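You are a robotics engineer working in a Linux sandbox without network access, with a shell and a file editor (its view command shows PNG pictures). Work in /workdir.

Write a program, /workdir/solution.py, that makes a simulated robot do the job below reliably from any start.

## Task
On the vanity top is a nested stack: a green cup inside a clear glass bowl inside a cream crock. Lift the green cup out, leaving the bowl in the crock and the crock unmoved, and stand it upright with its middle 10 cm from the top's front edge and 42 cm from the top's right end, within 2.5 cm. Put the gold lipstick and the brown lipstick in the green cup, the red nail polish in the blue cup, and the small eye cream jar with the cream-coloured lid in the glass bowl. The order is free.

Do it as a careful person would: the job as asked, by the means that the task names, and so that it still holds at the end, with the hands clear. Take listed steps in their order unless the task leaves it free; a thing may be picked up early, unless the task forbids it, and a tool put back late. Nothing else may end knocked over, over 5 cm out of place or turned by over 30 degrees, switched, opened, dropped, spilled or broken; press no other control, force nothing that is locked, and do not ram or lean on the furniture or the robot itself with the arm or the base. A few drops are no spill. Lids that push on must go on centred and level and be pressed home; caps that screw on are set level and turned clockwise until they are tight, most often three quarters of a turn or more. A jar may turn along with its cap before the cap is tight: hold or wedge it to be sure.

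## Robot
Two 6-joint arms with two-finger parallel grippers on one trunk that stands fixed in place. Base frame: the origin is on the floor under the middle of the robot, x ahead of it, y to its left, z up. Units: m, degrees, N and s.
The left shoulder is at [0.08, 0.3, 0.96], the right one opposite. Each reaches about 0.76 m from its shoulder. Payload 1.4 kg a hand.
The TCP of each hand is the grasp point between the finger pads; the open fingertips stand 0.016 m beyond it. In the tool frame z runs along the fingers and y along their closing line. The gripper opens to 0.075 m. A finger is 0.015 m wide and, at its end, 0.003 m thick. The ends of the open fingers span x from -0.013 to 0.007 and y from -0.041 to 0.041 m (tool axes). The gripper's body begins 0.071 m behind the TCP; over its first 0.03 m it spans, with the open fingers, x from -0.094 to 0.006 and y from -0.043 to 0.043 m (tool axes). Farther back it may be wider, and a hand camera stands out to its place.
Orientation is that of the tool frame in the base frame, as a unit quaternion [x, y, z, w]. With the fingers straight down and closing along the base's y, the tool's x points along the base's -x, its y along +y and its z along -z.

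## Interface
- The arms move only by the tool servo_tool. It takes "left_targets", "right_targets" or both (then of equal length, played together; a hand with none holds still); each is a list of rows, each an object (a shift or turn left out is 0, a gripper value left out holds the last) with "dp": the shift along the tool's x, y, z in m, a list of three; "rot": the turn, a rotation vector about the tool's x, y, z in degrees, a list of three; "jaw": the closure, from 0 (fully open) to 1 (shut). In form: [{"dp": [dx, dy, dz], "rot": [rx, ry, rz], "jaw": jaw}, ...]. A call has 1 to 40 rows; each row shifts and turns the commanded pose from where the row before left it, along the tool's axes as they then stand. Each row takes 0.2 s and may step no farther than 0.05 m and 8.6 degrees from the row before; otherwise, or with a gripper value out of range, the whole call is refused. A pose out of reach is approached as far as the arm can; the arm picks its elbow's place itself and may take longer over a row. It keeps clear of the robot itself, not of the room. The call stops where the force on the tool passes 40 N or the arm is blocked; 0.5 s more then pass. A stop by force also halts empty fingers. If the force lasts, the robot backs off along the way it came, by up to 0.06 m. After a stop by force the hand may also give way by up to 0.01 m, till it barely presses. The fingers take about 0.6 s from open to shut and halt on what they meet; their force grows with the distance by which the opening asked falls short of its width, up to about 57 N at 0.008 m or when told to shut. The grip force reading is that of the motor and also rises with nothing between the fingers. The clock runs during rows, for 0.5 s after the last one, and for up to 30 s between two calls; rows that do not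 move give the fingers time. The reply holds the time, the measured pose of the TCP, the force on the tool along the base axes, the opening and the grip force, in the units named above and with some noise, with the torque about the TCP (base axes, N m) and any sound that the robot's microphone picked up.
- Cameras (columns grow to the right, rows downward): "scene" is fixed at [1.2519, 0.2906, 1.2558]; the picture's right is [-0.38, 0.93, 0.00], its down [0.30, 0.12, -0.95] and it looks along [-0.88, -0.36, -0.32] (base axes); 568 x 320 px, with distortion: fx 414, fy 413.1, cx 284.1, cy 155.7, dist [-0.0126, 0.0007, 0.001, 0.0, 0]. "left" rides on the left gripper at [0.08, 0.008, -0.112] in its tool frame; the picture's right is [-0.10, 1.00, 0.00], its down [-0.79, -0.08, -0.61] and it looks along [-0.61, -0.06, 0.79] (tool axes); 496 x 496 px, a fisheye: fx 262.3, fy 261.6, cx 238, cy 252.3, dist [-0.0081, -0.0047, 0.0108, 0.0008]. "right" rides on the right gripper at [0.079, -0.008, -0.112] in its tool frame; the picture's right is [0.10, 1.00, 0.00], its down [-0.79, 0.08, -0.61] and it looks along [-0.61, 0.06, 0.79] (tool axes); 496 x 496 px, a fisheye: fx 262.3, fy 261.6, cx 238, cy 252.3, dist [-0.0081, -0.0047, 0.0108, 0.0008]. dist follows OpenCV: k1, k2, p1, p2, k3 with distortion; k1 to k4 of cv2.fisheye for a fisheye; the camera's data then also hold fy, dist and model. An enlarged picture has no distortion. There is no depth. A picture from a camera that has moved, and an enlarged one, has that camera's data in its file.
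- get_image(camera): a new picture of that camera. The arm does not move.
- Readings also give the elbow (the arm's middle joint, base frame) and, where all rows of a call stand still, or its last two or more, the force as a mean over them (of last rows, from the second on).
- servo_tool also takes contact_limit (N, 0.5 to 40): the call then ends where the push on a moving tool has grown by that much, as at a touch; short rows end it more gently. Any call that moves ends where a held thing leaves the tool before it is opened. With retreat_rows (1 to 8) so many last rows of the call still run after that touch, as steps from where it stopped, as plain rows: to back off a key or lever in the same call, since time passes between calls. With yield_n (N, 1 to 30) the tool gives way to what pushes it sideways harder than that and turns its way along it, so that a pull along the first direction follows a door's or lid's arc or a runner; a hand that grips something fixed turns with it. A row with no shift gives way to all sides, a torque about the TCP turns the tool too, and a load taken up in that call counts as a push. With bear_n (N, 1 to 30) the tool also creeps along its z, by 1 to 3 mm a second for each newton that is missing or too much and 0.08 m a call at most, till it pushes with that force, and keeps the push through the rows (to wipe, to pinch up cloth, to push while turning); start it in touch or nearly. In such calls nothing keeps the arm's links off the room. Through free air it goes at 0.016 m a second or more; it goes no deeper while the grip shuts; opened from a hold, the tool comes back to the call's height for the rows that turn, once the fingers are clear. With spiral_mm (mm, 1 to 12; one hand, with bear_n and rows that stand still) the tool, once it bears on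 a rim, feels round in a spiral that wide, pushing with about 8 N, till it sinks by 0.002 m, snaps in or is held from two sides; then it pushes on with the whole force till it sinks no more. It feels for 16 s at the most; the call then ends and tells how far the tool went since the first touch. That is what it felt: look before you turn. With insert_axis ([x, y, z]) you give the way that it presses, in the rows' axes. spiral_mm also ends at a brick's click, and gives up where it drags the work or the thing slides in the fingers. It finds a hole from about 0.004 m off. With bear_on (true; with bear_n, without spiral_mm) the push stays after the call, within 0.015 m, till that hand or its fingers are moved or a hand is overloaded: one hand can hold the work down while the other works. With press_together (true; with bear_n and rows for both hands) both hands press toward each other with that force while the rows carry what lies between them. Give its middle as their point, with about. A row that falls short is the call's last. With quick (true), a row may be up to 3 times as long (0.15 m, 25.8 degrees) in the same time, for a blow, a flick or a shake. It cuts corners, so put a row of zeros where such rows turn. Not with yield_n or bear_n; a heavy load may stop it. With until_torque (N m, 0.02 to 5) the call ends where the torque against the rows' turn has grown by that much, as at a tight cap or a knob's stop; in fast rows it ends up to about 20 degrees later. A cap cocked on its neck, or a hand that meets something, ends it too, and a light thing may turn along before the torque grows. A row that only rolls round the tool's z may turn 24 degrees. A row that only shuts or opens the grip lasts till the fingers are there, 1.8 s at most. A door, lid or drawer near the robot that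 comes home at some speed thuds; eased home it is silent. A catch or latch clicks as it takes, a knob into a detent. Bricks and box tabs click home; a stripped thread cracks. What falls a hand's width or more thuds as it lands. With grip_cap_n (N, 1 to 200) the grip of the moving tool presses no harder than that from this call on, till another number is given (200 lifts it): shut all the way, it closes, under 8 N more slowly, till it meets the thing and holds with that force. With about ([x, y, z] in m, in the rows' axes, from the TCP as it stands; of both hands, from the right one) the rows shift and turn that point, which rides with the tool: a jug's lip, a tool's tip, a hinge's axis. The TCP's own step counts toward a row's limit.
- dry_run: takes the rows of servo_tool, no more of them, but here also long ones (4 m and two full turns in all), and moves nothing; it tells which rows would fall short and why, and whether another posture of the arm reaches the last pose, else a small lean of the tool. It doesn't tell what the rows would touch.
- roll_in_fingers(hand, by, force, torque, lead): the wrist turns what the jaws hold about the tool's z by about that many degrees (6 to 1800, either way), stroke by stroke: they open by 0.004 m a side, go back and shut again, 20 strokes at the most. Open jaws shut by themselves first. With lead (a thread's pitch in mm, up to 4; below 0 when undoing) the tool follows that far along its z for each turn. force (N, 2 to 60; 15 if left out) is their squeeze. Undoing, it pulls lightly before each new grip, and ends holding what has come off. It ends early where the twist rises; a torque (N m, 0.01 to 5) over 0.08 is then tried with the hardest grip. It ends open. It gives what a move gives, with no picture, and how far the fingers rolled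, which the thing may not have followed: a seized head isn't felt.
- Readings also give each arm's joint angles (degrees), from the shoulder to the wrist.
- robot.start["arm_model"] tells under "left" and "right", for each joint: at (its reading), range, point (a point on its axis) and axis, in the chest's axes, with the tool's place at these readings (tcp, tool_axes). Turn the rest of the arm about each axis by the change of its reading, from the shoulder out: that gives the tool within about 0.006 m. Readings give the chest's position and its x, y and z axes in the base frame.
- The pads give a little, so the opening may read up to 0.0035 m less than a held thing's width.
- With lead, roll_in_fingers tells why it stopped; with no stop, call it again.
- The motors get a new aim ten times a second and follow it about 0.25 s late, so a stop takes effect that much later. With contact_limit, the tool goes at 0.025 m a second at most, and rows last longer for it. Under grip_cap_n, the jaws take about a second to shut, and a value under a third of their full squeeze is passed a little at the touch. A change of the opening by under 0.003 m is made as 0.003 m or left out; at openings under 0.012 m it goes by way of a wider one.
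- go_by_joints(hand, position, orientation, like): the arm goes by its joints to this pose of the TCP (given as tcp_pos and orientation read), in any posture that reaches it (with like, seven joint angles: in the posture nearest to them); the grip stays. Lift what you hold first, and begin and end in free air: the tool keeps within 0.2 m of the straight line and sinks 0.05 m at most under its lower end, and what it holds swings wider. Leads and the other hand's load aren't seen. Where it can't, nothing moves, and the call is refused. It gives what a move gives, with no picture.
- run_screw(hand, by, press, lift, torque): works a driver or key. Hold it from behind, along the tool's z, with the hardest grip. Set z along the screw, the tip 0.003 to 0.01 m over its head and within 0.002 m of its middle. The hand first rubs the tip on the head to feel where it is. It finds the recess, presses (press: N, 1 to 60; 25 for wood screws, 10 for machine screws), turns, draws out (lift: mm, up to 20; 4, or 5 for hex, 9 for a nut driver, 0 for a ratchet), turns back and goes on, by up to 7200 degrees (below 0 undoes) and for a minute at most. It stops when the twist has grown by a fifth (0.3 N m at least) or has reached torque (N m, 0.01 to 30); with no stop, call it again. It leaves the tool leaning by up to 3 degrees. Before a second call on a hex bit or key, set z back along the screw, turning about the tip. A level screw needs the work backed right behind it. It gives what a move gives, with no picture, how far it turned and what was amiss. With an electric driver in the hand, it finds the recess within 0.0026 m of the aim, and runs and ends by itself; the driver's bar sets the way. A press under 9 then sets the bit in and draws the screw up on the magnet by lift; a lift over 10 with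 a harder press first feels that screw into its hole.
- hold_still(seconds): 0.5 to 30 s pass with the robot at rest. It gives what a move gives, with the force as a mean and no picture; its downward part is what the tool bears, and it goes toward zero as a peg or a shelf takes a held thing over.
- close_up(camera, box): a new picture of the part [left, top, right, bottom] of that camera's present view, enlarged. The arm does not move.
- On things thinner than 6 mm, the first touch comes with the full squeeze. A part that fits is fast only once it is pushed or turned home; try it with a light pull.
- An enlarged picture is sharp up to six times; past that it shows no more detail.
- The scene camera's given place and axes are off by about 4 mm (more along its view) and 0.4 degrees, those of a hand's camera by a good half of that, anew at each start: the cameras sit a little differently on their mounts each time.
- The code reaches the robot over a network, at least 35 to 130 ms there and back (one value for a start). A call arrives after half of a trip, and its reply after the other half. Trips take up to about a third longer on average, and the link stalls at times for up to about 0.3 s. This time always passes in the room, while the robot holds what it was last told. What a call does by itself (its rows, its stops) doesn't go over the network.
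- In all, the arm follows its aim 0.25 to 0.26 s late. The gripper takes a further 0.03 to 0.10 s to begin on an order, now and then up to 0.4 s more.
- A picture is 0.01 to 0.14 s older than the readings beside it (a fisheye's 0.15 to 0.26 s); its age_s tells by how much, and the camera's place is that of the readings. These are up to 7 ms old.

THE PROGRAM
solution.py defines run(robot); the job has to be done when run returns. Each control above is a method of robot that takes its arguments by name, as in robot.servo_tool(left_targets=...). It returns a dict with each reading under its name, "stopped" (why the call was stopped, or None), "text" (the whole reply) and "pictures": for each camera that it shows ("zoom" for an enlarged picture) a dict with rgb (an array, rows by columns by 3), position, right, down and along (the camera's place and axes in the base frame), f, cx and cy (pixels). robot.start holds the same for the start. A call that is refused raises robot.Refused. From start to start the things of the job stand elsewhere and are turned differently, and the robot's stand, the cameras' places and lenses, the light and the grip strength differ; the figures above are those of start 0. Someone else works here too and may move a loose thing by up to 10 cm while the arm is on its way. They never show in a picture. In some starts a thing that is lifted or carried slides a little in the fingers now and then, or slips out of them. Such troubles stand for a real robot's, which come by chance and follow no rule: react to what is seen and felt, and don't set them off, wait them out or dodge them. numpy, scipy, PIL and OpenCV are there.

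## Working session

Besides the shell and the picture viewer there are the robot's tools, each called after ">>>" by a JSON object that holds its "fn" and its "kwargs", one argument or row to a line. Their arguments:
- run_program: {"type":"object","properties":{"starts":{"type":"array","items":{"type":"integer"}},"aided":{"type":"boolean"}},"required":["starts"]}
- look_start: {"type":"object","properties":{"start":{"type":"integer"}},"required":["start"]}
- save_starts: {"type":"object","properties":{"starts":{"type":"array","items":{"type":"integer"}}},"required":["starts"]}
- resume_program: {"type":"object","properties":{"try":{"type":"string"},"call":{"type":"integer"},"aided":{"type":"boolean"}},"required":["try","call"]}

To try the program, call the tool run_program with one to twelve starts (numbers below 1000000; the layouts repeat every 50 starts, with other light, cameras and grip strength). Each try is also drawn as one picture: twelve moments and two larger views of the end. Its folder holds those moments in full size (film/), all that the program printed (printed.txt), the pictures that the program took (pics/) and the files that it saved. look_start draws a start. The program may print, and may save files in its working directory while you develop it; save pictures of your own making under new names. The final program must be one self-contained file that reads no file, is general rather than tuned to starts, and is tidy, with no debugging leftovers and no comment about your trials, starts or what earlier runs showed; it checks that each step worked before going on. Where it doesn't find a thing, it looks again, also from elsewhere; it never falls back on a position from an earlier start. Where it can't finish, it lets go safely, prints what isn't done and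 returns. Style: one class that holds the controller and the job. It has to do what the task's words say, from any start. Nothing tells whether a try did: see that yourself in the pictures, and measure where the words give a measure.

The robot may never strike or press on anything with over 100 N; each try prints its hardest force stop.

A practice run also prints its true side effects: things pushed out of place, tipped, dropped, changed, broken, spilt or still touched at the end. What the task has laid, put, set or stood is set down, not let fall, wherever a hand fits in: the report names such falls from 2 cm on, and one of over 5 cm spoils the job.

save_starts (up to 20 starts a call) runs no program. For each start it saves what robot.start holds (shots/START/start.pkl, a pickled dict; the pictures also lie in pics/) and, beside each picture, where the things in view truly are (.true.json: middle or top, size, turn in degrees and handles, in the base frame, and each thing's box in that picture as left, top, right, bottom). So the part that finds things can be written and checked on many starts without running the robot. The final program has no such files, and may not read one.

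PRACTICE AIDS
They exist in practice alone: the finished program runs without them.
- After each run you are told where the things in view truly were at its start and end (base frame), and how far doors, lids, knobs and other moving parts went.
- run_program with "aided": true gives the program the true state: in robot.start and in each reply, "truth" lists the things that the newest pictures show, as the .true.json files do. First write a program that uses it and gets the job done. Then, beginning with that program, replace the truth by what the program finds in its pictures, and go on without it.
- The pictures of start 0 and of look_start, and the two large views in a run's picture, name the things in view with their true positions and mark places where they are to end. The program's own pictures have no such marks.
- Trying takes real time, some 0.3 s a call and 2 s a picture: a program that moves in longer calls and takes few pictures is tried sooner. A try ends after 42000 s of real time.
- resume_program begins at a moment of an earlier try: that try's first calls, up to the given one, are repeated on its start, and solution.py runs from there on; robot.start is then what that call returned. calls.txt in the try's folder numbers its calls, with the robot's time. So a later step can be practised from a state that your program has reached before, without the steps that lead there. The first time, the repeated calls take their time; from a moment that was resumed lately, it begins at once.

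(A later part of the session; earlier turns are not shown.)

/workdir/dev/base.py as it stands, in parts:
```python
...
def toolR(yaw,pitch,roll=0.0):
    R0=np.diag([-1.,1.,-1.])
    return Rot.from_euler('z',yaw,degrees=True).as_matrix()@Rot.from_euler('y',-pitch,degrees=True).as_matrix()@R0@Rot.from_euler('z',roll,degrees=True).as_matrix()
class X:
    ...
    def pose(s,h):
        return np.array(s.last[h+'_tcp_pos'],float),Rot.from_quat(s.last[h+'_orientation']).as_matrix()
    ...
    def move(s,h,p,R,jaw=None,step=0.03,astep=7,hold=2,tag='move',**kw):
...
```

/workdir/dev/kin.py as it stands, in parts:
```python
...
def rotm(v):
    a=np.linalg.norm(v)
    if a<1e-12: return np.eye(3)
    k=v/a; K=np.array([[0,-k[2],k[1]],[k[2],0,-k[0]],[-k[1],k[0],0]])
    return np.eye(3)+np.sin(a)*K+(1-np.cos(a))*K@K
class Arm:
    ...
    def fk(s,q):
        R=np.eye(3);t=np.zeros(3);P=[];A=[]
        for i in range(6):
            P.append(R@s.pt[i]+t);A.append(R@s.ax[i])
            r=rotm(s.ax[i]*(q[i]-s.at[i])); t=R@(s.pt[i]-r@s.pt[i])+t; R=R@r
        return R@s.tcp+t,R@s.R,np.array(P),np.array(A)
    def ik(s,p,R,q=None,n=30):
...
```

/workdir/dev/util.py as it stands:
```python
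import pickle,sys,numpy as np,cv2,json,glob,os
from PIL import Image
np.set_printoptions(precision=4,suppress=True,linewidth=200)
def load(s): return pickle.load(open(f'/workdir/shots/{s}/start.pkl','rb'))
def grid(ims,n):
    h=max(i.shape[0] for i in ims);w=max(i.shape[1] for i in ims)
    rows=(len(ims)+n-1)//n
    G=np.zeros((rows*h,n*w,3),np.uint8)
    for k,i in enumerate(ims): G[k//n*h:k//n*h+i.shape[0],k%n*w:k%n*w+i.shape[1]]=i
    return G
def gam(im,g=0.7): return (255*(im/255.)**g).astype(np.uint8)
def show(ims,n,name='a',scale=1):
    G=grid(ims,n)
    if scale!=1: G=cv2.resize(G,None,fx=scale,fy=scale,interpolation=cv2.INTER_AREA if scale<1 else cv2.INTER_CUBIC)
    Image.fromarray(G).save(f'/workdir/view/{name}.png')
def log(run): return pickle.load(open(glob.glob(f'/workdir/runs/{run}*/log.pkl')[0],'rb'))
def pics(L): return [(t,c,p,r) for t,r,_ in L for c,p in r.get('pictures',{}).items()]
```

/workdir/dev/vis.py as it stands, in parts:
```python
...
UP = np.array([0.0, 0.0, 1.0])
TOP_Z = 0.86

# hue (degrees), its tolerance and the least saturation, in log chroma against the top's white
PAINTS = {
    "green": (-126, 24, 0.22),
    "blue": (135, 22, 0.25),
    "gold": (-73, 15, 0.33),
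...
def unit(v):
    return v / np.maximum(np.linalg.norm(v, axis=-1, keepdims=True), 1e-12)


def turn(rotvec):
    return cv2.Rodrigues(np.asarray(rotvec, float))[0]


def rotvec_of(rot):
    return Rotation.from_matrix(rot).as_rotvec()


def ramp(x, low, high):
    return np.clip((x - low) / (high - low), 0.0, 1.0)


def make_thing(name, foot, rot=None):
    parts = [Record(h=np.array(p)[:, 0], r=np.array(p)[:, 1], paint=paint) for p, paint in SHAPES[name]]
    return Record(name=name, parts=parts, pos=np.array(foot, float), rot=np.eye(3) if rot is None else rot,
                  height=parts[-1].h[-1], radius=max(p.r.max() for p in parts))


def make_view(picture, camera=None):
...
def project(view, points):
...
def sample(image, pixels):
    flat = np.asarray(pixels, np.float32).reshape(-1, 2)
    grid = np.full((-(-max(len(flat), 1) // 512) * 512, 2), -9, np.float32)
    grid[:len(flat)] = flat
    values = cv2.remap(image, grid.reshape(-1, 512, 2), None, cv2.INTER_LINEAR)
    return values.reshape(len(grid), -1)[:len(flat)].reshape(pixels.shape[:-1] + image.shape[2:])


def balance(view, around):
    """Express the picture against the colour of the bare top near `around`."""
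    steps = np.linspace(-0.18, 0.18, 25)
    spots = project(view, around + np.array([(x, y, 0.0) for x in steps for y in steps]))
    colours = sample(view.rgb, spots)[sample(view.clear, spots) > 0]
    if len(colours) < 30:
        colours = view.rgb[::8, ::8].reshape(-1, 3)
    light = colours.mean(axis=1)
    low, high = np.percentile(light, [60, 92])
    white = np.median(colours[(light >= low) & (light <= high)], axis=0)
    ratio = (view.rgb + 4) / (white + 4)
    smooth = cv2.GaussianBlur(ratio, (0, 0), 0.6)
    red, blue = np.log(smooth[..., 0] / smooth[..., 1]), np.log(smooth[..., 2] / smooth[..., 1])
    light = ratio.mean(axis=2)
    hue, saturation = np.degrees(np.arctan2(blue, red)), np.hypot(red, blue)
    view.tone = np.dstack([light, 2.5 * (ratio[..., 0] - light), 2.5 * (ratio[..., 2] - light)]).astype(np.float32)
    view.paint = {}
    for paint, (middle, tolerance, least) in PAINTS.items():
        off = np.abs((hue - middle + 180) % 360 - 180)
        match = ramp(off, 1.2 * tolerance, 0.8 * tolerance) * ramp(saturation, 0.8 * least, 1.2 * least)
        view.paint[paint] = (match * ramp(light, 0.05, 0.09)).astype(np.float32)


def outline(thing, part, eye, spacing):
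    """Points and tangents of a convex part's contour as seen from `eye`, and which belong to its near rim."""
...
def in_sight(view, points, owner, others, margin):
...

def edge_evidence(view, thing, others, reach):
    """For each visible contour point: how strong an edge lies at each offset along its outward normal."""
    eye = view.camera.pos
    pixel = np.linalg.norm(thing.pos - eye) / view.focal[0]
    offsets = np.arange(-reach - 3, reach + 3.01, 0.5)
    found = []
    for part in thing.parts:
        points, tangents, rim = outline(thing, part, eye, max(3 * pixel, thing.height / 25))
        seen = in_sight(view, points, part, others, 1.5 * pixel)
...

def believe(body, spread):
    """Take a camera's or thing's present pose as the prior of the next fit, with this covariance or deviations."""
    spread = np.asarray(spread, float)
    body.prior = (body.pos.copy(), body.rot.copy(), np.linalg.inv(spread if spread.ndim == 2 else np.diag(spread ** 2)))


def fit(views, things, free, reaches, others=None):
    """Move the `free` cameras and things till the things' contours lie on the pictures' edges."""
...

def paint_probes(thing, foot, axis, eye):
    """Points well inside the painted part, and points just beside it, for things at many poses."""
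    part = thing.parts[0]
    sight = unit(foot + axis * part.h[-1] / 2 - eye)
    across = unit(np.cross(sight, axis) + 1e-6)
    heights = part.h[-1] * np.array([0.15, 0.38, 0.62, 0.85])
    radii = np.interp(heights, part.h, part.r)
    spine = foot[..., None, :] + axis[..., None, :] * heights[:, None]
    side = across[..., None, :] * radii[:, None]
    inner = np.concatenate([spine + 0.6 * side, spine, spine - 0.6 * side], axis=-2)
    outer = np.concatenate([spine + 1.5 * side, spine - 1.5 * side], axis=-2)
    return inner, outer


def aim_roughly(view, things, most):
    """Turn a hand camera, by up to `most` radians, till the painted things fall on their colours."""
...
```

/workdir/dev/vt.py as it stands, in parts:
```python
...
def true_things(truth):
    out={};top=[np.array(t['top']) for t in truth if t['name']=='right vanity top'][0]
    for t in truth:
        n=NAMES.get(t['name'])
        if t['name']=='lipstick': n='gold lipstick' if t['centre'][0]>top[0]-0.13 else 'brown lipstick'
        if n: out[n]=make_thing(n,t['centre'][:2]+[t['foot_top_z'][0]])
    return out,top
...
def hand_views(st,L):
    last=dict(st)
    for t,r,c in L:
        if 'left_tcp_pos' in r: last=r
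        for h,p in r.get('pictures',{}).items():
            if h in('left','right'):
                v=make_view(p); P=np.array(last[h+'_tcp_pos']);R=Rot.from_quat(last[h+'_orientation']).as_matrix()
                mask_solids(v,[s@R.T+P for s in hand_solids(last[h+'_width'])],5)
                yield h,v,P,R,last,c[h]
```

View /workdir/view/a.png

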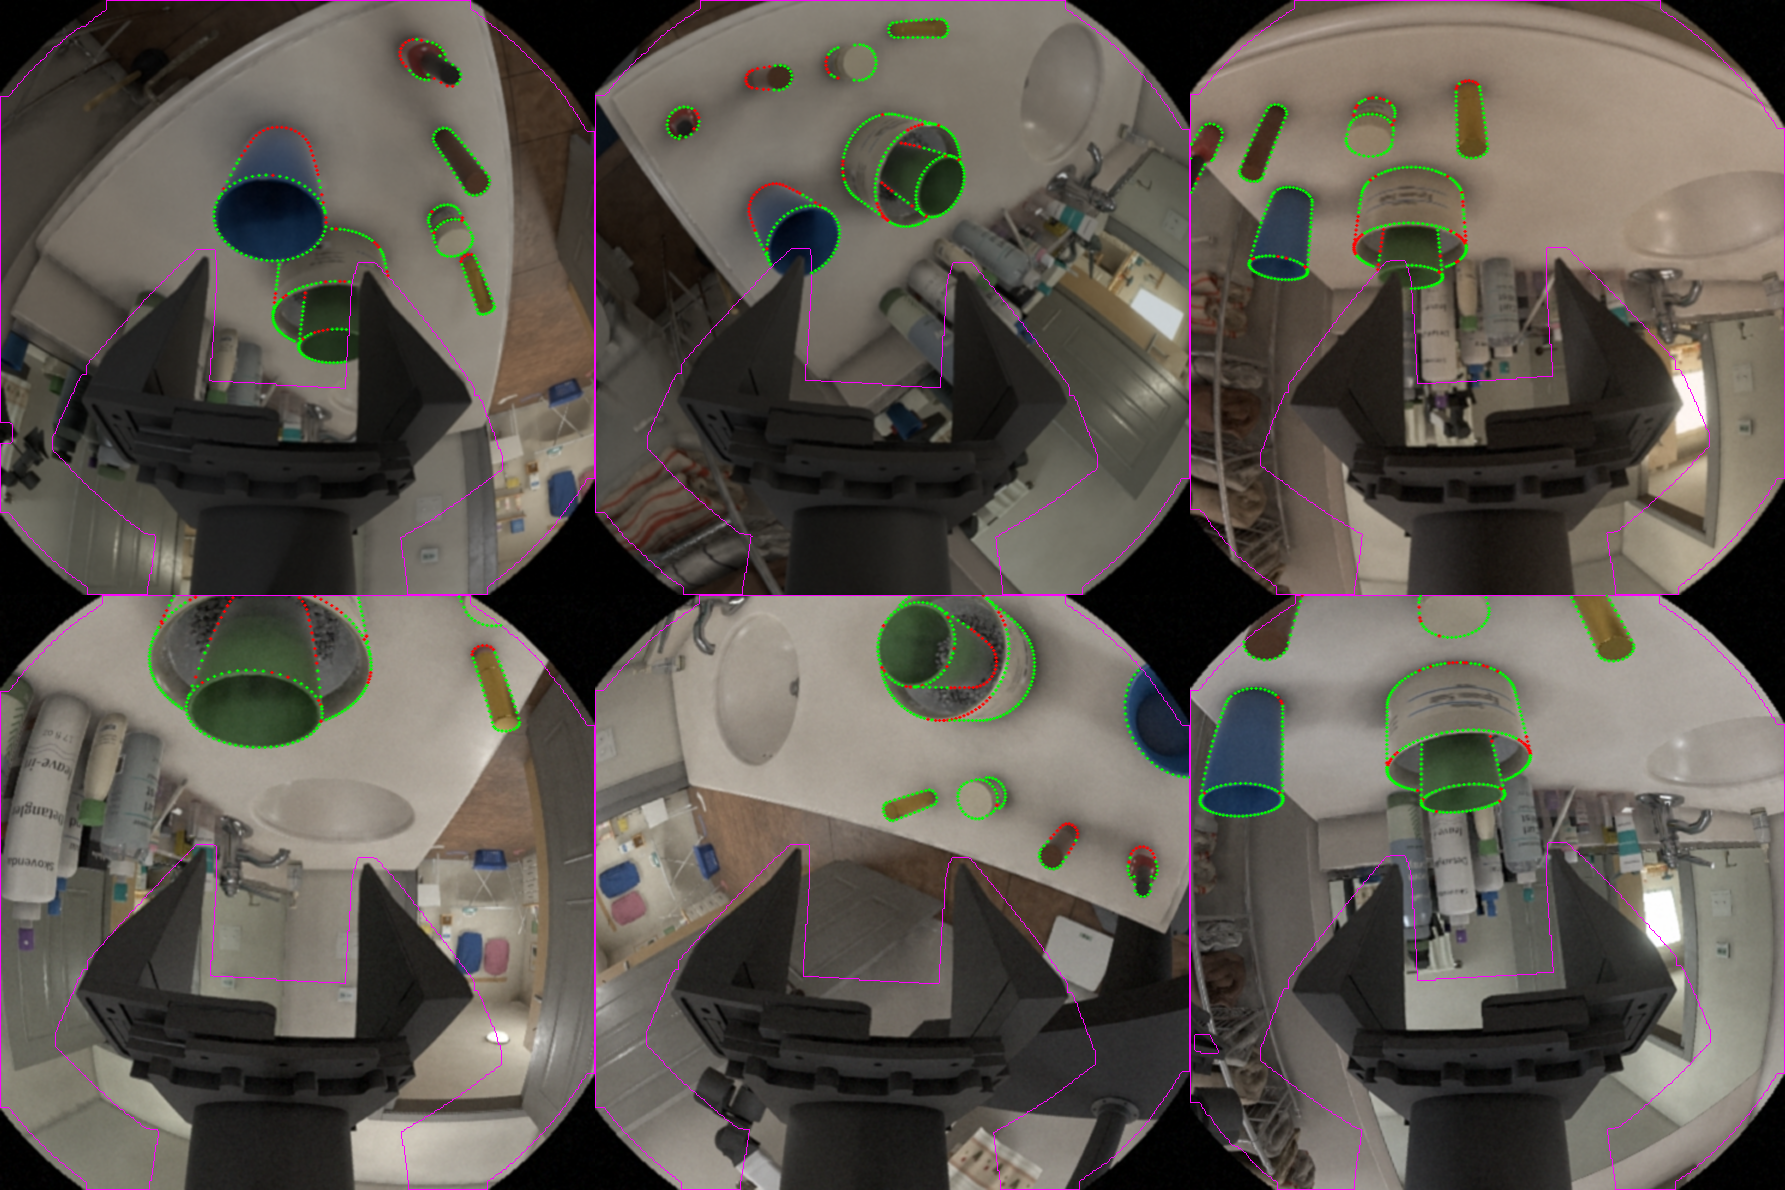

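```bash
cd /workdir; cat > dev/t4.py <<'E'
from vt import *
from kin import *
from scipy.optimize import least_squares
D=pickle.load(open('dev/D.pkl','rb'))
def gtorque(P,A,p):
    # rough gravity torque per joint
    c=[(0.5*(P[1]+P[2]),1.4,1),(0.5*(P[2]+P[3]),0.9,2),(P[4],0.45,3),(P[5],0.4,4),(0.6*P[5]+0.4*p,0.7,5)]
    return np.array([sum(m*np.cross(x-P[j],[0,0,-9.81])@A[j] for x,m,k in c if k>=j) for j in range(6)])
for run in ['006_start0','006_start5','006_start10']:
  st,L=log(run)
  for h in('right','left'):
    a=Arm(st,h); d=[x for x in D if x[0]==run and x[1]==h]
    lag=np.array([np.degrees(a.ik(*x[7],np.radians(x[2]))[0])-x[2] for x in d])
    for mode in(0,1,2):
        def res(w,full=False):
            out=[]
            for i,(_,_,q,P,R,Pt,Rt,cmd,cov,cp) in enumerate(d):
                q=np.radians(q); p0,R0,PP,AA=a.fk(q); g=gtorque(PP,AA,p0)
                dq=w[:6]+(mode>0)*w[12:18]*g+(mode>1)*w[18:24]*np.clip(lag[i]/0.4,-1,1)
                p1,R1,_,_=a.fk(q+dq); Rm=R1@R0.T@R@rotm(w[9:12]); pm=P+p1-p0+R@w[6:9]
                out.append(np.r_[(pm-Pt)*1000,np.degrees(rotvec_of(Rm@Rt.T))])
            out=np.array(out)
            if full: return out
            return np.r_[(out/[.6,.6,.6,.12,.12,.12]).ravel(),w[:6]/.05,w[6:9]/.002,w[9:12]/.004,w[12:18]/[.003,.003,.003,.01,.01,.01],w[18:]/.005]
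        w=least_squares(res,np.zeros(24)).x
        print(run[4:],h,mode,'rms',res(w,1).std(0).round(2),'off',np.degrees(w[:6]).round(1),(w[6:9]*1000).round(1),*([np.degrees(w[12:18]).round(2)] if mode==1 else []),*([np.degrees(w[18:]).round(2)] if mode==2 else []))
    print('   lag max',lag.max(0).round(2),'min',lag.min(0).round(2))
E
python3 dev/t4.py
```

```text
start0 right 0 rms [0.76 0.97 0.83 0.24 0.1  0.17] off [ 0.7  0.2 -0.2  0.   0.8 -3.8] [ 1.   0.3 -3.5]
start0 right 1 rms [0.62 0.91 0.46 0.21 0.14 0.17] off [ 0.7 -0.5 -2.1  0.3  0.9 -3.8] [ 1.1  0.2 -1.2] [ 0.    0.07  0.3   0.02 -0.45  0.27]
start0 right 2 rms [0.37 0.42 0.36 0.19 0.13 0.17] off [ 0.8 -0.3 -1.1  0.2  0.9 -3.8] [ 0.7  0.  -2.3] [-0.27 -0.09 -0.06 -0.04 -0.12  0.11]
   lag max [0.28 1.02 0.23 1.09 0.49 0.44] min [-0.22 -0.88 -1.54 -0.41 -0.21 -0.41]
start0 left 0 rms [0.82 0.87 2.33 0.13 0.11 0.29] off [-0.2  1.4 -0.5  2.  -0.3 -1.3] [-0.6  1.7 -1.9]
start0 left 1 rms [0.78 0.86 1.64 0.11 0.17 0.26] off [-0.2  1.4 -4.   2.9 -0.2 -1.2] [-0.4  1.7 -1.2] [ 0.    0.    0.55 -0.56  0.59 -1.25]
start0 left 2 rms [0.66 0.79 1.08 0.13 0.17 0.24] off [-0.2  0.6 -3.1  2.8 -0.1 -1.2] [-1.1  1.6 -1.1] [-0.02 -0.16 -0.26 -0.23 -0.15 -0.05]
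   lag max [0.29 1.19 0.96 0.63 0.67 0.62] min [-0.17 -0.77 -1.54 -0.9  -0.3  -0.46]
start5 right 0 rms [0.63 3.4  2.18 0.14 0.22 0.17] off [-1.7  2.4 -2.   3.6 -2.5 -0.5] [-1.6  1.5 -0.1]
start5 right 1 rms [0.76 3.44 0.88 0.21 0.16 0.15] off [-1.7  3.4 -4.6  3.8 -2.5 -0.6] [-0.8  1.8  0.6] [ 0.   -0.1   0.35  0.14  0.33 -0.04]
start5 right 2 rms [0.9  2.25 1.01 0.21 0.21 0.2 ] off [-1.9  3.3 -4.5  3.8 -2.6 -0.7] [-0.7  2.5  0.7] [-0.45 -0.05 -0.05 -0.16  0.04 -0.04]
   lag max [0.47 1.51 1.53 1.43 0.43 0.34] min [-0.3  -0.88 -2.   -0.69 -0.66 -0.62]
start5 left 0 rms [0.98 0.93 1.19 0.1  0.09 0.22] off [-0.1  1.1 -1.1  1.6  1.  -1.6] [ 2.4 -0.6 -3. ]
start5 left 1 rms [0.92 0.97 0.92 0.08 0.11 0.22] off [-0.1  1.1 -2.3  1.5  0.8 -1.6] [ 2.4 -0.  -2.1] [ 0.   -0.01  0.19  0.28  0.56 -0.11]
start5 left 2 rms [0.49 0.5  0.79 0.09 0.1  0.16] off [-0.   0.7 -2.2  1.7  0.9 -1.7] [ 0.8 -1.2 -2.5] [-0.3  -0.07  0.01 -0.01 -0.15  0.09]
   lag max [0.43 0.59 4.16 1.19 0.69 0.45] min [-0.27 -1.69 -1.49 -2.44 -0.26 -0.18]
start10 right 0 rms [0.95 1.29 1.42 0.2  0.24 0.2 ] off [-1.1  2.4 -3.4  3.  -1.3  4.1] [ 2.2  1.9 -3.1]
start10 right 1 rms [0.96 1.3  1.07 0.2  0.26 0.2 ] off [-1.1  3.2 -5.   3.3 -1.4  4.1] [ 2.1  1.6 -3.1] [ 0.   -0.07  0.24 -0.16  0.05  0.28]
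start10 right 2 rms [0.79 1.15 0.97 0.18 0.26 0.15] off [-1.   3.4 -5.3  3.1 -1.4  4.1] [ 2.9  1.3 -4.4] [-0.23 -0.07 -0.08  0.04  0.01 -0.1 ]
   lag max [0.4  0.82 1.6  0.58 0.42 0.42] min [-0.34 -0.94 -1.05 -1.6  -0.54 -0.43]
start10 left 0 rms [2.   1.32 1.78 0.22 0.27 0.11] off [ 2.3 -1.5  2.2 -2.6  4.2  0.8] [ 0.5  3.  -4.3]
start10 left 1 rms [1.89 1.51 1.24 0.21 0.24 0.12] off [ 2.3 -2.6 -0.8 -1.4  4.2  0.9] [ 0.1  2.8 -3. ] [ 0.    0.09  0.49 -0.7  -0.68 -0.77]
start10 left 2 rms [1.53 1.77 1.01 0.18 0.2  0.1 ] off [ 2.3 -1.9 -0.9 -1.7  4.2  0.8] [ 1.1  1.8 -5. ] [-0.23  0.09  0.14  0.16 -0.07 -0.18]
   lag max [0.39 0.8  1.81 0.67 0.53 0.39] min [-0.23 -1.07 -0.54 -0.46 -0.48 -0.5 ]
```

```bash
cd /workdir; cat > dev/e4.py <<'E'
def run(robot):
    import io,contextlib
    out=open('out.txt','w')
    with contextlib.redirect_stdout(out):
        x=X(robot); st=robot.start; h='left'; a=Arm(st,h)
        p,R=x.cmd[h]; x.move(h,p+[0,0,0.1],R,hold=0)
        def meas():
            return a.ik(*x.pose(h),np.radians(np.array(x.last[h+'_joint angles'])[a.k]))[0]
        D=[]
        for P,RR in [([0.55,0.25,1.0],toolR(-10,35)),([0.66,0.2,1.02],toolR(-10,55))]:
            with contextlib.redirect_stdout(io.StringIO()): x.move(h,P,RR)
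            q0=a.ik(np.array(P),RR)[0]; print('q0',np.degrees(q0))
            for j in range(6):
                amp=[1.0,2.0,3.0,2.5,1.5,1.5][j]; line=[]
                for s in [1,0.5,0,-0.25,-0.5,-0.6,-0.7,-0.8,-1,-0.5,0,0.25,0.5,0.6,0.7,0]:
                    q=q0.copy(); q[j]+=np.radians(amp*s); pp,Rr,_,_=a.fk(q)
                    with contextlib.redirect_stdout(io.StringIO()): x.move(h,pp,Rr,hold=1)
                    m=np.degrees(meas()-q0); line.append(f'{amp*s:.2f}:{m[j]:.2f}'); D.append((j,s,m))
                print(j,' '.join(line))
        pickle.dump(D,open('D.pkl','wb'))
    out.close()
E
cat dev/base.py dev/kin.py dev/e4.py > solution.py
```

```text
(no output)
```

>>> {"fn": "run_program", "kwargs": {
  "starts": [5],
  "aided": true
}}

```text
start 5: the program ran to its end; ended at 189 s after 195 calls; force stops 0; side effects: none; picture: runs/007_start5/film.png
truly, at the start (base frame, m): tumbler middle [0.601, -0.134, 0.92], turned -135.0 degrees; right vanity top top [0.608, -0.099, 0.86], turned -135.0 degrees; eye cream jar middle [0.488, -0.049, 0.878], turned -135.0 degrees; lipstick middle [0.53, 0.021, 0.893], turned -135.0 degrees; nail polish bottle middle [0.354, -0.156, 0.878], turned -135.0 degrees; rinse cup middle [0.446, -0.24, 0.908], turned -73.0 degrees; lipstick middle [0.41, -0.099, 0.893], turned -135.0 degrees; nail polish cap middle [0.354, -0.156, 0.913], turned -135.0 degrees; lipstick cap middle [0.41, -0.099, 0.91], turned -135.0 degrees; eye cream jar lid middle [0.488, -0.049, 0.893], turned -135.0 degrees; lipstick cap middle [0.53, 0.021, 0.91], turned -135.0 degrees; right vanity drawer middle [0.532, -0.14, 0.705], slid to 0.0 (shut 0.0, open 0.328); salt crock middle [0.601, -0.134,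 0.898], turned -135.0 degrees; right tip-out tray middle [0.698, 0.242, 0.717], turned to -0.0 degrees (shut 0.0, open 40.0)
truly, at the end (base frame, m): tumbler middle [0.601, -0.134, 0.92], turned -135.0 degrees; right vanity top top [0.608, -0.099, 0.86], turned -135.0 degrees; eye cream jar middle [0.488, -0.049, 0.878], turned -135.0 degrees; lipstick middle [0.53, 0.021, 0.893], turned -135.0 degrees; nail polish bottle middle [0.354, -0.156, 0.878], turned -135.0 degrees; rinse cup middle [0.446, -0.24, 0.908], turned -73.0 degrees; lipstick middle [0.41, -0.099, 0.893], turned -135.0 degrees; nail polish cap middle [0.354, -0.156, 0.913], turned -135.0 degrees; lipstick cap middle [0.41, -0.099, 0.91], turned -135.0 degrees; lipstick cap middle [0.53, 0.021, 0.91], turned -135.0 degrees; right tip-out tray middle [0.698, 0.242, 0.717], turned to -0.0 degrees (shut 0.0, open 40.0); eye cream jar lid middle [0.488, -0.049, 0.893], turned -135.0 degrees; right vanity drawer middle [0.532, -0.14, 0.705], slid to 0.0 (shut 0.0, open 0.328); salt crock middle [0.601, -0.134, 0.898], turned -135.0 degrees; toothbrush middle [0.91, -0.147, 0.939], turned 129.0 degrees; curl mist spray button middle [0.847, -0.197, 1.055], slid to -0.0 (shut 0.0, open 0.006)
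truly, parts that move: right vanity drawer slides from 0 (shut) to 328 (open) mm: 0 at the start, 0 to 0 on the way, 0 at the end; right tip-out tray turns from 0 (shut) to 40 (open) degrees: -0 at the start, -0 to -0 on the way, -0 at the end; curl mist spray button slides from 0 (shut) to 6 (open) mm: -0 at the start, -0 to -0 on the way, -0 at the end
```

```bash
cd /workdir; cat runs/007*/out.txt
```

```text
move left t 1.4 err [ 0.3  0.  -3.1] rot [0.11 0.46 0.11] F [-2.9, 0.1, -3.6] w 0.0749 None q [-0.3, 24.9, 0.0, 73.6, 81.5, 89.6, -0.2] []
q0 [ 5.2568 27.0951 70.5112 47.4904 87.2869 -3.8931]
0 1.00:0.96 0.50:0.73 0.00:0.44 -0.25:0.05 -0.50:-0.28 -0.60:-0.43 -0.70:-0.46 -0.80:-0.50 -1.00:-0.72 -0.50:-0.49 0.00:-0.25 0.25:0.05 0.50:0.40 0.60:0.42 0.70:0.59 0.00:0.20
1 2.00:1.63 1.00:1.42 0.00:0.81 -0.50:0.29 -1.00:-0.40 -1.20:-0.43 -1.40:-0.52 -1.60:-0.58 -2.00:-1.22 -1.00:-1.22 0.00:-0.50 0.50:0.16 1.00:0.83 1.20:0.85 1.40:0.80 0.00:0.77
2 3.00:2.72 1.50:1.35 0.00:0.07 -0.75:-0.64 -1.50:-1.52 -1.80:-1.76 -2.10:-1.70 -2.40:-2.65 -3.00:-2.80 -1.50:-1.60 0.00:-0.01 0.75:0.53 1.50:1.06 1.80:1.48 2.10:1.72 0.00:0.57
3 2.50:2.54 1.25:2.21 0.00:0.76 -0.62:0.09 -1.25:-0.94 -1.50:-0.96 -1.75:-2.04 -2.00:-2.03 -2.50:-2.50 -1.25:-1.65 0.00:-0.58 0.62:-0.16 1.25:0.80 1.50:0.83 1.75:1.46 0.00:0.83
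4 1.50:1.34 0.75:0.97 0.00:0.24 -0.38:-0.26 -0.75:-0.22 -0.90:-0.72 -1.05:-0.72 -1.20:-0.68 -1.50:-1.21 -0.75:-1.10 0.00:-0.24 0.38:0.14 0.75:0.39 0.90:0.39 1.05:0.58 0.00:-0.12
5 1.50:0.92 0.75:0.87 0.00:0.21 -0.38:-0.13 -0.75:-0.32 -0.90:-0.46 -1.05:-0.71 -1.20:-0.71 -1.50:-1.21 -0.75:-1.12 0.00:-0.50 0.38:-0.11 0.75:0.21 0.90:0.21 1.05:0.61 0.00:0.11
q0 [ 9.3425 38.995  58.2387 27.7739 89.4665 -0.3816]
0 1.00:0.80 0.50:0.69 0.00:0.29 -0.25:-0.06 -0.50:-0.28 -0.60:-0.41 -0.70:-0.63 -0.80:-0.67 -1.00:-0.90 -0.50:-0.65 0.00:-0.20 0.25:0.02 0.50:0.33 0.60:0.34 0.70:0.55 0.00:0.22
1 2.00:1.77 1.00:1.67 0.00:0.98 -0.50:0.57 -1.00:0.09 -1.20:0.11 -1.40:-0.16 -1.60:-0.38 -2.00:-0.98 -1.00:-0.92 0.00:-0.82 0.50:-0.41 1.00:0.28 1.20:0.68 1.40:0.72 0.00:0.63
2 3.00:2.37 1.50:1.78 0.00:-0.29 -0.75:-1.35 -1.50:-1.23 -1.80:-1.59 -2.10:-1.98 -2.40:-3.27 -3.00:-3.09 -1.50:-2.01 0.00:-0.87 0.75:1.07 1.50:1.23 1.80:1.91 2.10:2.36 0.00:0.90
3 2.50:1.99 1.25:1.35 0.00:0.47 -0.62:-0.44 -1.25:-0.54 -1.50:-1.07 -1.75:-1.22 -2.00:-1.42 -2.50:-1.44 -1.25:-1.52 0.00:-0.16 0.62:0.36 1.25:0.59 1.50:1.65 1.75:1.62 0.00:0.67
4 1.50:0.96 0.75:0.71 0.00:0.26 -0.38:-0.12 -0.75:-0.48 -0.90:-0.48 -1.05:-0.48 -1.20:-1.04 -1.50:-1.04 -0.75:-0.96 0.00:-0.41 0.38:-0.21 0.75:0.27 0.90:0.21 1.05:0.62 0.00:0.12
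5 1.50:0.89 0.75:0.90 0.00:0.36 -0.38:-0.01 -0.75:-0.42 -0.90:-0.41 -1.05:-0.89 -1.20:-0.89 -1.50:-1.15 -0.75:-1.10 0.00:-0.55 0.38:-0.08 0.75:0.33 0.90:0.72 1.05:0.72 0.00:0.07
```

```bash
cd /workdir; cat > dev/t5.py <<'E'
from vt import *
u=np.array([-1,-1,0])/2**.5; v_=np.array([1,-1,0])/2**.5
rows=[];ims=[]
for run in ['006_start0','006_start5','006_start10']:
    st,L=log(run); T,top=true_things(st['truth']); th=list(T.values()); C=top+0.28*u-0.21*v_
    V=[]
    for h,v,P,R,last,cmd in hand_views(st,L):
        cam=v.camera; balance(v,top+[-.05,0,0]); believe(cam,[.015]*3+[.07]*3); aim_roughly(v,th,0.16); fit([v],th,[cam],[24,16,10,6,4,3,3]); V.append(v)
    cam=make_view(st['pictures']['scene']).camera; Z=[make_view(p,cam) for t,c,p,r in pics(L) if c=='zoom']
    for v in Z: balance(v,top)
    believe(cam,[.005]*3+[.008]*3); fit(Z[:5],th,[cam],[40,25,12,6,3,3]); V+=Z[4:]
    for v in V:
        for name,al,inw,rng in(('front',-u,v_,(0.05,0.4)),('right',v_,-u,(0.03,0.3))):
            s=np.linspace(*rng,60); t=np.arange(-0.04,0.04,0.0005)
            G=C+s[:,None,None]*al+t[:,None]*inw; px=project(v,G); ok=(sample(v.clear,px)>0).all(1)&in_sight(v,C+s[:,None]*al,None,th,0.015)
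            if ok.sum()<10: continue
            prof=np.median(sample(v.tone,px)[ok][...,0],0); e=v.camera.pos-C; ang=np.degrees(np.arctan2(e@inw,e[2]))
            g=np.diff(prof); rows.append((name,ang,t[g.argmax()]*1000+.25,g.max(),np.median(sample(v.rgb,px)[ok],0)))
rows.sort(key=lambda r:(r[0],r[1]))
for n in('front','right'): print(n,' '.join(f'{r[1]:.0f}:{r[2]:.1f}' for r in rows if r[0]==n))
im=np.array([r[4] for r in rows]).astype(np.uint8); im=cv2.resize(im,None,fx=4,fy=7,interpolation=0); im[:,320]=[255,0,0]
for k,r in enumerate(rows):
    if k%3==0: cv2.putText(im,f'{r[0]} {r[1]:.0f}',(560,k*7+8),0,0.4,(255,0,0),1)
show([im],1,'a')
E
python3 dev/t5.py
```

```text
front -35:-23.2 -35:-23.2 -31:9.3 -28:-16.7 -26:-16.7 -25:-15.2 -18:-12.2 -14:-8.7 -13:-8.7 -4:-5.2 -3:-6.2 8:-0.7 8:-1.2 9:-1.2 13:1.3 13:0.8 16:2.3 16:0.8 17:2.3 17:2.8 19:2.3 19:2.8 20:3.8 20:3.3 21:3.8 22:3.8 23:4.3 24:5.3 24:4.3 24:3.8 25:5.3 27:5.8 28:6.3 29:6.3 44:12.8 44:12.3 47:12.8 47:12.8
right -24:-9.7 -18:-6.7 -16:-7.2 -12:-3.7 -9:-2.2 -1:0.3 5:1.3 6:2.3 11:4.3 19:7.8 22:8.8 27:9.8 27:9.8 27:10.3 28:10.3 30:10.8 33:11.8 33:12.8 34:12.8 35:12.8 35:12.8 36:13.8 37:14.3 37:14.3 40:14.3 41:18.8 46:18.3 47:20.3 52:20.3 65:17.8 67:19.8 68:19.3
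```

View /workdir/view/a.png

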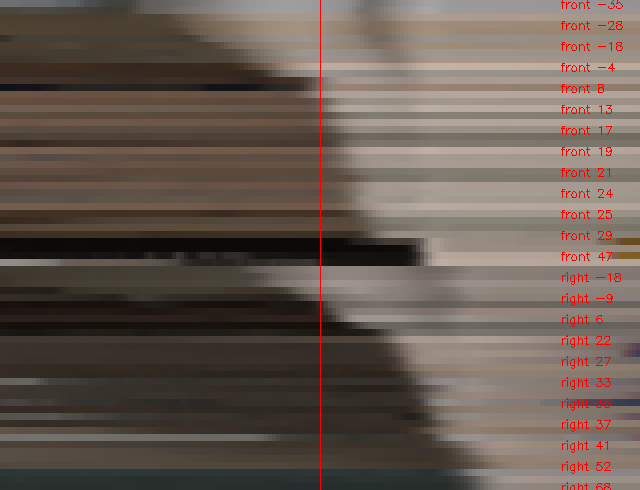

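```bash
cd /workdir; python3 - <<'E'
s=open('dev/vis.py').read()
a=s.index('def edge_evidence'); b=s.index('def believe')
s=s[:a]+'''def trace_solid(view, thing, others):
    """The visible contour of each part of a thing."""
    pixel = np.linalg.norm(thing.pos - view.camera.pos) / view.focal[0]
    for part in thing.parts:
        points, tangents, rim = outline(thing, part, view.camera.pos, max(3 * pixel, thing.height / 25))
        seen = in_sight(view, points, part, others, 1.5 * pixel)
        middle = thing.pos + thing.rot[:, 2] * (part.h[0] + part.h[-1]) / 2
        yield Record(points=points[seen], tangents=tangents[seen], rim=rim[seen], middle=middle, paint=part.paint)


def trace_top(view, top, others):
    """The rounded front edge and right end of the top, whose corner is the origin of its frame."""
    eye = (view.camera.pos - top.pos) @ top.rot
    for inward, along, length in ((0, 1, 0.6), (1, 0, 0.35)):
        slant = eye[inward] / eye[2]
        local = np.zeros((40, 3))
        local[:, along] = np.linspace(0.03, length, 40)
        local[:, inward] = min(NOSE * slant, NOSE - 0.003) - 0.001
        points = top.pos + local @ top.rot.T
        points = points[in_sight(view, points, None, others, 0.012) & (slant > -0.5)]
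        yield Record(points=points, tangents=np.tile(top.rot[:, along], (len(points), 1)), paint="pale",
                     rim=np.zeros(len(points), bool), middle=top.pos + top.rot @ [0.15, 0.25, 0.0])


def trace_fingers(view, fingers, others):
    """The flanks of both fingertips, in the tool frame."""
    for side in (-1, 1):
        for start, end, count in FINGER_EDGES:
            start, end = (np.array([start, end]) + [0, fingers.opening / 2, 0]) * [1, side, 1]
            yield Record(points=np.linspace(start, end, count), tangents=np.tile(unit(end - start), (count, 1)),
                         rim=np.zeros(count, bool), paint="dark",
                         middle=np.array([-0.002, side * (fingers.opening / 2 + 0.003), -0.01]))


def edge_evidence(view, thing, others, reach):
    """For each visible contour point: how strong an edge lies at each offset along its outward normal."""
    offsets = np.arange(-reach - 4, reach + 4.01, 0.5)
    found = []
    for contour in thing.trace(view, thing, others):
        points, rim = contour.points, contour.rim
        if not len(points):
            continue
        at = project(view, points)
        along = unit(project(view, points + 1e-4 * contour.tangents) - at)
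        normal = along[:, ::-1] * [1, -1]
        normal *= np.sign(((at - project(view, contour.middle)) * normal).sum(axis=1))[:, None]
        lines = at[:, None] + offsets[:, None] * normal[:, None]
        tone = sum(sample(view.tone, lines + s * along[:, None]) for s in (-1, 0, 1)) / 3
        change = np.linalg.norm(tone[:, 7:-5] - tone[:, 5:-7], axis=2)
        change /= np.sqrt(np.maximum(tone[:, 6:-6, 0], 0.1))
        weight = (sample(view.clear, lines[:, 6:-6]) > 0) * np.where(rim, 0.4, 1.0)[:, None]
        if contour.paint:
            paint = sample(view.paint[contour.paint], lines)
            weight *= np.where(rim[:, None], paint[:, :-12], paint[:, :-12] * (1.1 - paint[:, 12:])) + 0.08
        gradient = np.stack([((project(view, points + 1e-4 * e) - at) * normal).sum(axis=1) for e in np.eye(3)], 1)
        found.append((points, gradient * 1e4, change, weight, rim))
    if not found:
        return None
    points, gradient, change, weight, rim = (np.concatenate(column) for column in zip(*found))
    before, here, after = change[:, :-2], change[:, 1:-1], change[:, 2:]
    peak = (here >= before) & (here > after)
    where = offsets[7:-7] + 0.25 * (before - after) / np.minimum(before - 2 * here + after, -1e-9) * peak
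    strength = peak * weight[:, 1:-1] * here ** 2 / (here ** 2 + 0.035 ** 2)
    return Record(points=points, gradient=gradient, where=where, strength=strength, rim=rim)


'''+s[b:]
s=s.replace('''height=parts[-1].h[-1], radius=max(p.r.max() for p in parts))''','''height=parts[-1].h[-1], radius=max(p.r.max() for p in parts), trace=trace_solid)''')
s=s.replace('''TOP_Z = 0.86
''','''TOP_Z = 0.86
NOSE = 0.022
FINGER_EDGES = [((0.006, 0.0035, 0.011), (0.006, 0.0130, -0.02), 12),
                ((-0.009, 0.0, 0.014), (-0.034, 0.0, -0.02), 12),
                ((0.006, 0.0010, 0.0155), (0.006, 0.0020, 0.0155), 3)]
''')
s=s.replace('''    view.paint = {}
''','''    view.paint = {"pale": ramp(light, 0.4, 0.6) * ramp(saturation, 0.25, 0.15),
                  "dark": ramp(light, 0.55, 0.4) * ramp(saturation, 0.3, 0.2)}
''')
a=s.index('def paint_probes'); 
s=s[:a]+'''def flank_probes(part, foot, axis, eye, gap):
    """Pairs of points just inside and just outside a part's silhouette, for many poses at once."""
    sight = unit(foot + axis * part.h[-1] / 2 - eye)
    across = unit(np.cross(sight, axis) + 1e-6)
    upward = np.cross(across, sight)
    depth = np.cross(axis, across)
    depth *= np.sign((depth * upward).sum(axis=-1, keepdims=True))
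    arc = np.radians([30, 70, 110, 150])
    heights = np.linspace(part.h[0], part.h[-1], 9)[1::2]
    h = np.r_[[part.h[-1]] * 4, [part.h[0]] * 4, heights, heights][:, None]
    angle = np.r_[arc, -arc, [0.0] * 4, [np.pi] * 4][:, None]
    r = np.interp(h, part.h, part.r)
    foot, axis, across, upward, depth = (v[..., None, :] for v in (foot, axis, across, upward, depth))
    points = foot + h * axis + r * (np.cos(angle) * across + np.sin(angle) * depth)
    normals = np.cos(angle) * across + np.sin(angle) * upward
    return points - gap * normals, points + gap * normals


def aim_roughly(view, things, most):
    """Turn a hand camera, by up to `most` radians, till the painted things fall on their colours."""
    camera = view.camera
    steps = np.linspace(-most, most, 2 * int(most / 0.012) + 1)
    turns = np.array([(a, b, c) for a in steps for b in steps for c in np.linspace(-most, most, 7) * 0.7])
    matrices = Rotation.from_rotvec(turns @ camera.rot.T).as_matrix()
    score = -0.2 * np.linalg.norm(turns, axis=1) / most
    for thing in things:
        part = thing.parts[0]
        if part.paint:
            probes = flank_probes(part, thing.pos, thing.rot[:, 2], camera.pos, 0.6 * part.r.max())
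            paint = cv2.GaussianBlur(view.paint[part.paint] * view.clear, (0, 0), 3)
            for points, weight in zip(probes, (1.0, -0.7)):
                points = points[in_sight(view, points, part, [t for t in things if t is not thing], 0.0)]
                turned = (points - camera.pos) @ matrices + camera.pos
                score += weight * sample(paint, project(view, turned)).sum(axis=1) / 16
    camera.rot = matrices[score.argmax()] @ camera.rot


def likeness(view, thing, feet, axes):
    """How well the picture shows the thing's silhouette at each of many poses."""
    eye = view.camera.pos
    gap = max(0.003, 1.5 * np.linalg.norm(feet.mean(axis=0) - eye) / view.focal[0])
    painted = [part for part in thing.parts if part.paint]
    score = 0.0
    for part in painted or thing.parts:
        inner, outer = (project(view, p) for p in flank_probes(part, feet, axes, eye, gap))
        seen = sample(view.clear, inner) * sample(view.clear, outer)
        if part.paint:
            paint = view.paint[part.paint]
            step = sample(paint, inner) - 0.8 * sample(paint, outer)
        else:
            contrast = np.linalg.norm(sample(view.tone, inner) - sample(view.tone, outer), axis=-1)
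            step = np.minimum(contrast / 0.15, 1.0) * (0.3 + 0.7 * sample(view.paint["pale"], inner))
        score = score + (step * seen).mean(axis=-1) / len(painted or thing.parts)
    return score


def agreement(view, thing, others):
    """The share of the thing's contour that is in sight, and the share of that which the picture bears out."""
    edges = edge_evidence(view, thing, others + [thing], 3)
    if edges is None or edges.rim.all():
        return 0.0, 0.0
    pixel = np.linalg.norm(thing.pos - view.camera.pos) / view.focal[0]
    whole = sum((~outline(thing, part, view.camera.pos, max(3 * pixel, thing.height / 25))[2]).sum()
                for part in thing.parts)
    slack = np.clip(0.001 * np.linalg.norm(edges.gradient, axis=1), 1.2, 3.0)[:, None]
    borne = (edges.strength * (np.abs(edges.where) < slack)).max(axis=1)[~edges.rim]
    return len(borne) / whole, float(np.minimum(borne / 0.6, 1.0).mean())


def find_corner(views, things):
    """The top's corner near the robot: two square edges with the pale top, and the things, between them."""
    middle = np.mean([thing.pos for thing in things], axis=0)
    steps = np.arange(-0.45, 0.45, 0.004)
    flat = np.stack(np.meshgrid(steps, steps, indexing="ij"), axis=-1)
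    plane = np.dstack([flat + middle[:2], np.full(flat.shape[:2], TOP_Z - NOSE)])
    spots, slopes = [], []
    for view in views:
        pixels = project(view, plane)
        pale = cv2.GaussianBlur(sample(view.paint["pale"], pixels), (0, 0), 1.0)
        slope = np.stack(np.gradient(pale), axis=-1)
        seen = in_sight(view, plane.reshape(-1, 3), None, things, 0.012).reshape(pale.shape)
        use = (cv2.erode(seen.astype(np.uint8), np.ones((5, 5))) > 0) & (np.linalg.norm(slope, axis=-1) > 0.06)
        spots.append(flat[use])
        slopes.append(slope[use])
    spots, slopes = np.concatenate(spots), np.concatenate(slopes)
    standing = np.array([thing.pos[:2] for thing in things]) - middle[:2]
    best = (0.0, None, None)
    for yaw in np.radians(np.arange(-95.0, 15.0, 0.5)):
        rot = turn(yaw * UP)
        votes, corner = 1.0, np.array([middle[0], middle[1], TOP_Z])
        for inward in rot.T[:2, :2]:
            weight = (slopes @ inward) * (unit(slopes) @ inward > 0.97)
            counts, bins = np.histogram(spots @ inward, steps, weights=weight)
            counts = np.convolve(counts, [0.7, 1, 0.7], "same") * (bins[1:] < np.sort(standing @ inward)[1])
            votes *= counts.max()
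            corner[:2] += inward * (bins[counts.argmax()] + 0.002)
        if votes > best[0]:
            best = (votes, corner, rot)
    return Record(pos=best[1], rot=best[2], trace=trace_top, parts=[]) if best[0] > 20 else None
'''
open('dev/vis.py','w').write(s)
E
cat > dev/t6.py <<'E'
from vt import *
import time
rng=np.random.default_rng(0)
u=np.array([-1,-1,0])/2**.5; v_=np.array([1,-1,0])/2**.5
VV=[]
for run in ['006_start0','006_start5','006_start10']:
    st,L=log(run); T,top=true_things(st['truth']); th=list(T.values()); C=top+0.28*u-0.21*v_
    for h,v,P,R,last,cmd in hand_views(st,L):
        cam=v.camera; balance(v,top+[-.05,0,0]); believe(cam,[.015]*3+[.07]*3); aim_roughly(v,th,0.16); fit([v],th,[cam],[24,16,10,6,4,3,3]); VV.append((h,v,T,top))
        c=find_corner([v],th)
        if c is not None:
            believe(c,[.01,.01,1e-5,1e-5,1e-5,.05]); fit([v],[c],[c],[10,6,4,3],th); g=c.pos+c.rot@[.1,.42,0]-(C+.1*v_-.42*u)
        print(h[0],None if c is None else (g[:2]*1000).round().astype(int).tolist(),end=' ')
    cam=make_view(st['pictures']['scene']).camera; Z=[make_view(p,cam) for t,c,p,r in pics(L) if c in('zoom','scene')]
    for v in Z: balance(v,top)
    believe(cam,[.005]*3+[.008]*3); fit(Z[1:6],th,[cam],[40,25,12,6,3,3]); VV+=[('scene',Z[0],T,top),('zoom',Z[5],T,top)]
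    print()
S={}
g=np.arange(-0.3,0.3,0.004)
for h,v,T,top in VV:
    for n,t in T.items():
        oth=[o for o in T.values() if o is not t]
        vis,sup=agreement(v,t,oth)
        if vis<0.3: continue
        w=make_thing(n,t.pos+np.r_[rng.uniform(-.07,.07,2),0]); believe(w,[.005,.005,1e-5,1e-5,1e-5,1e-5]); fit([v],[w],[w],[6,4,3],oth+[w]); vw,sw=agreement(v,w,oth)
        F=np.array([(x,y,0) for x in g[::1] for y in g])+[top[0],top[1],t.pos[2]]
        loc=(F-top)@np.array([u,v_]).T; F=F[(loc[:,0]<0.26)&(loc[:,1]>-0.19)&(loc[:,1]<0.16)]
        sc=likeness(v,t,F,np.tile(UP,(len(F),1))); d=np.linalg.norm(F-t.pos,axis=1)
        S.setdefault(n,[]).append((sup,sw if vw>0.3 and np.linalg.norm(w.pos-t.pos)>0.015 else np.nan,sc[d<0.006].max(),sc[d>0.03].max(),d[sc.argmax()]*1000))
for n,r in S.items():
    r=np.array(r); print(n.ljust(15),len(r),'sup',np.percentile(r[:,0],[0,10,50]).round(2),'wrong',np.nanpercentile(r[:,1],[50,90,100]).round(2),'like',np.percentile(r[:,2],[0,10,50]).round(2),'else',np.percentile(r[:,3],[50,90,100]).round(2),'miss',(r[:,4]>10).sum())
E
python3 dev/t6.py
```

```text
r [-384, 20] r [-2, 5] r [-37, 119] r [-66, 129] r [-2, 4] r [-78, 108] r [-93, 112] r [-1, 2] r [-2, 2] l [-9, 5] l [-5, 5] l [-13, 99] l [-166, -42] l [-3, 4] l None l [-4, 2] l [-5, 2] l [-3, 2] 
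r None r None r [-3, 5] r [-97, 115] r None r None r [-2, 5] r [32, 39] r [-3, 3] l None l [-6, 2] l [-216, 0] l [-177, -58] l None l [10, 93] l [-163, -14] l [-4, 3] l [-3, 2] 
r [-2, 5] r [-57, 125] r [-2, 4] r [-114, 107] r [-3, 3] r [-93, 81] r [-4, 5] r [-2, 2] r [-4, 1] l [-4, 2] l [41, -42] l None l None l None l [0, -3] l None l [-3, 2] l [-4, 2] 
green cup       54 sup [0.59 0.7  0.81] wrong [0.06 0.14 0.52] like [0.27 0.38 0.53] else [0.42 0.47 0.5 ] miss 10
jar             56 sup [0.65 0.73 0.88] wrong [0.22 0.49 0.61] like [0.5  0.68 0.76] else [0.7  0.76 0.81] miss 15
gold lipstick   56 sup [0.73 0.82 0.89] wrong [0.02 0.06 0.77] like [0.41 0.56 0.74] else [0.51 0.52 0.63] miss 18
nail polish     46 sup [0.53 0.59 0.8 ] wrong [0.15 0.32 0.51] like [0.06 0.45 0.65] else [0.08 0.38 0.45] miss 3
blue cup        55 sup [0.43 0.71 0.94] wrong [0.05 0.19 0.27] like [0.2  0.39 0.89] else [0.38 0.4  0.45] miss 3
brown lipstick  56 sup [0.51 0.64 0.98] wrong [0.03 0.16 0.59] like [0.31 0.4  0.71] else [0.5  0.53 0.64] miss 13
crock           60 sup [0.45 0.54 0.75] wrong [0.28 0.47 0.6 ] like [0.31 0.47 0.6 ] else [0.62 0.67 0.72] miss 35
```

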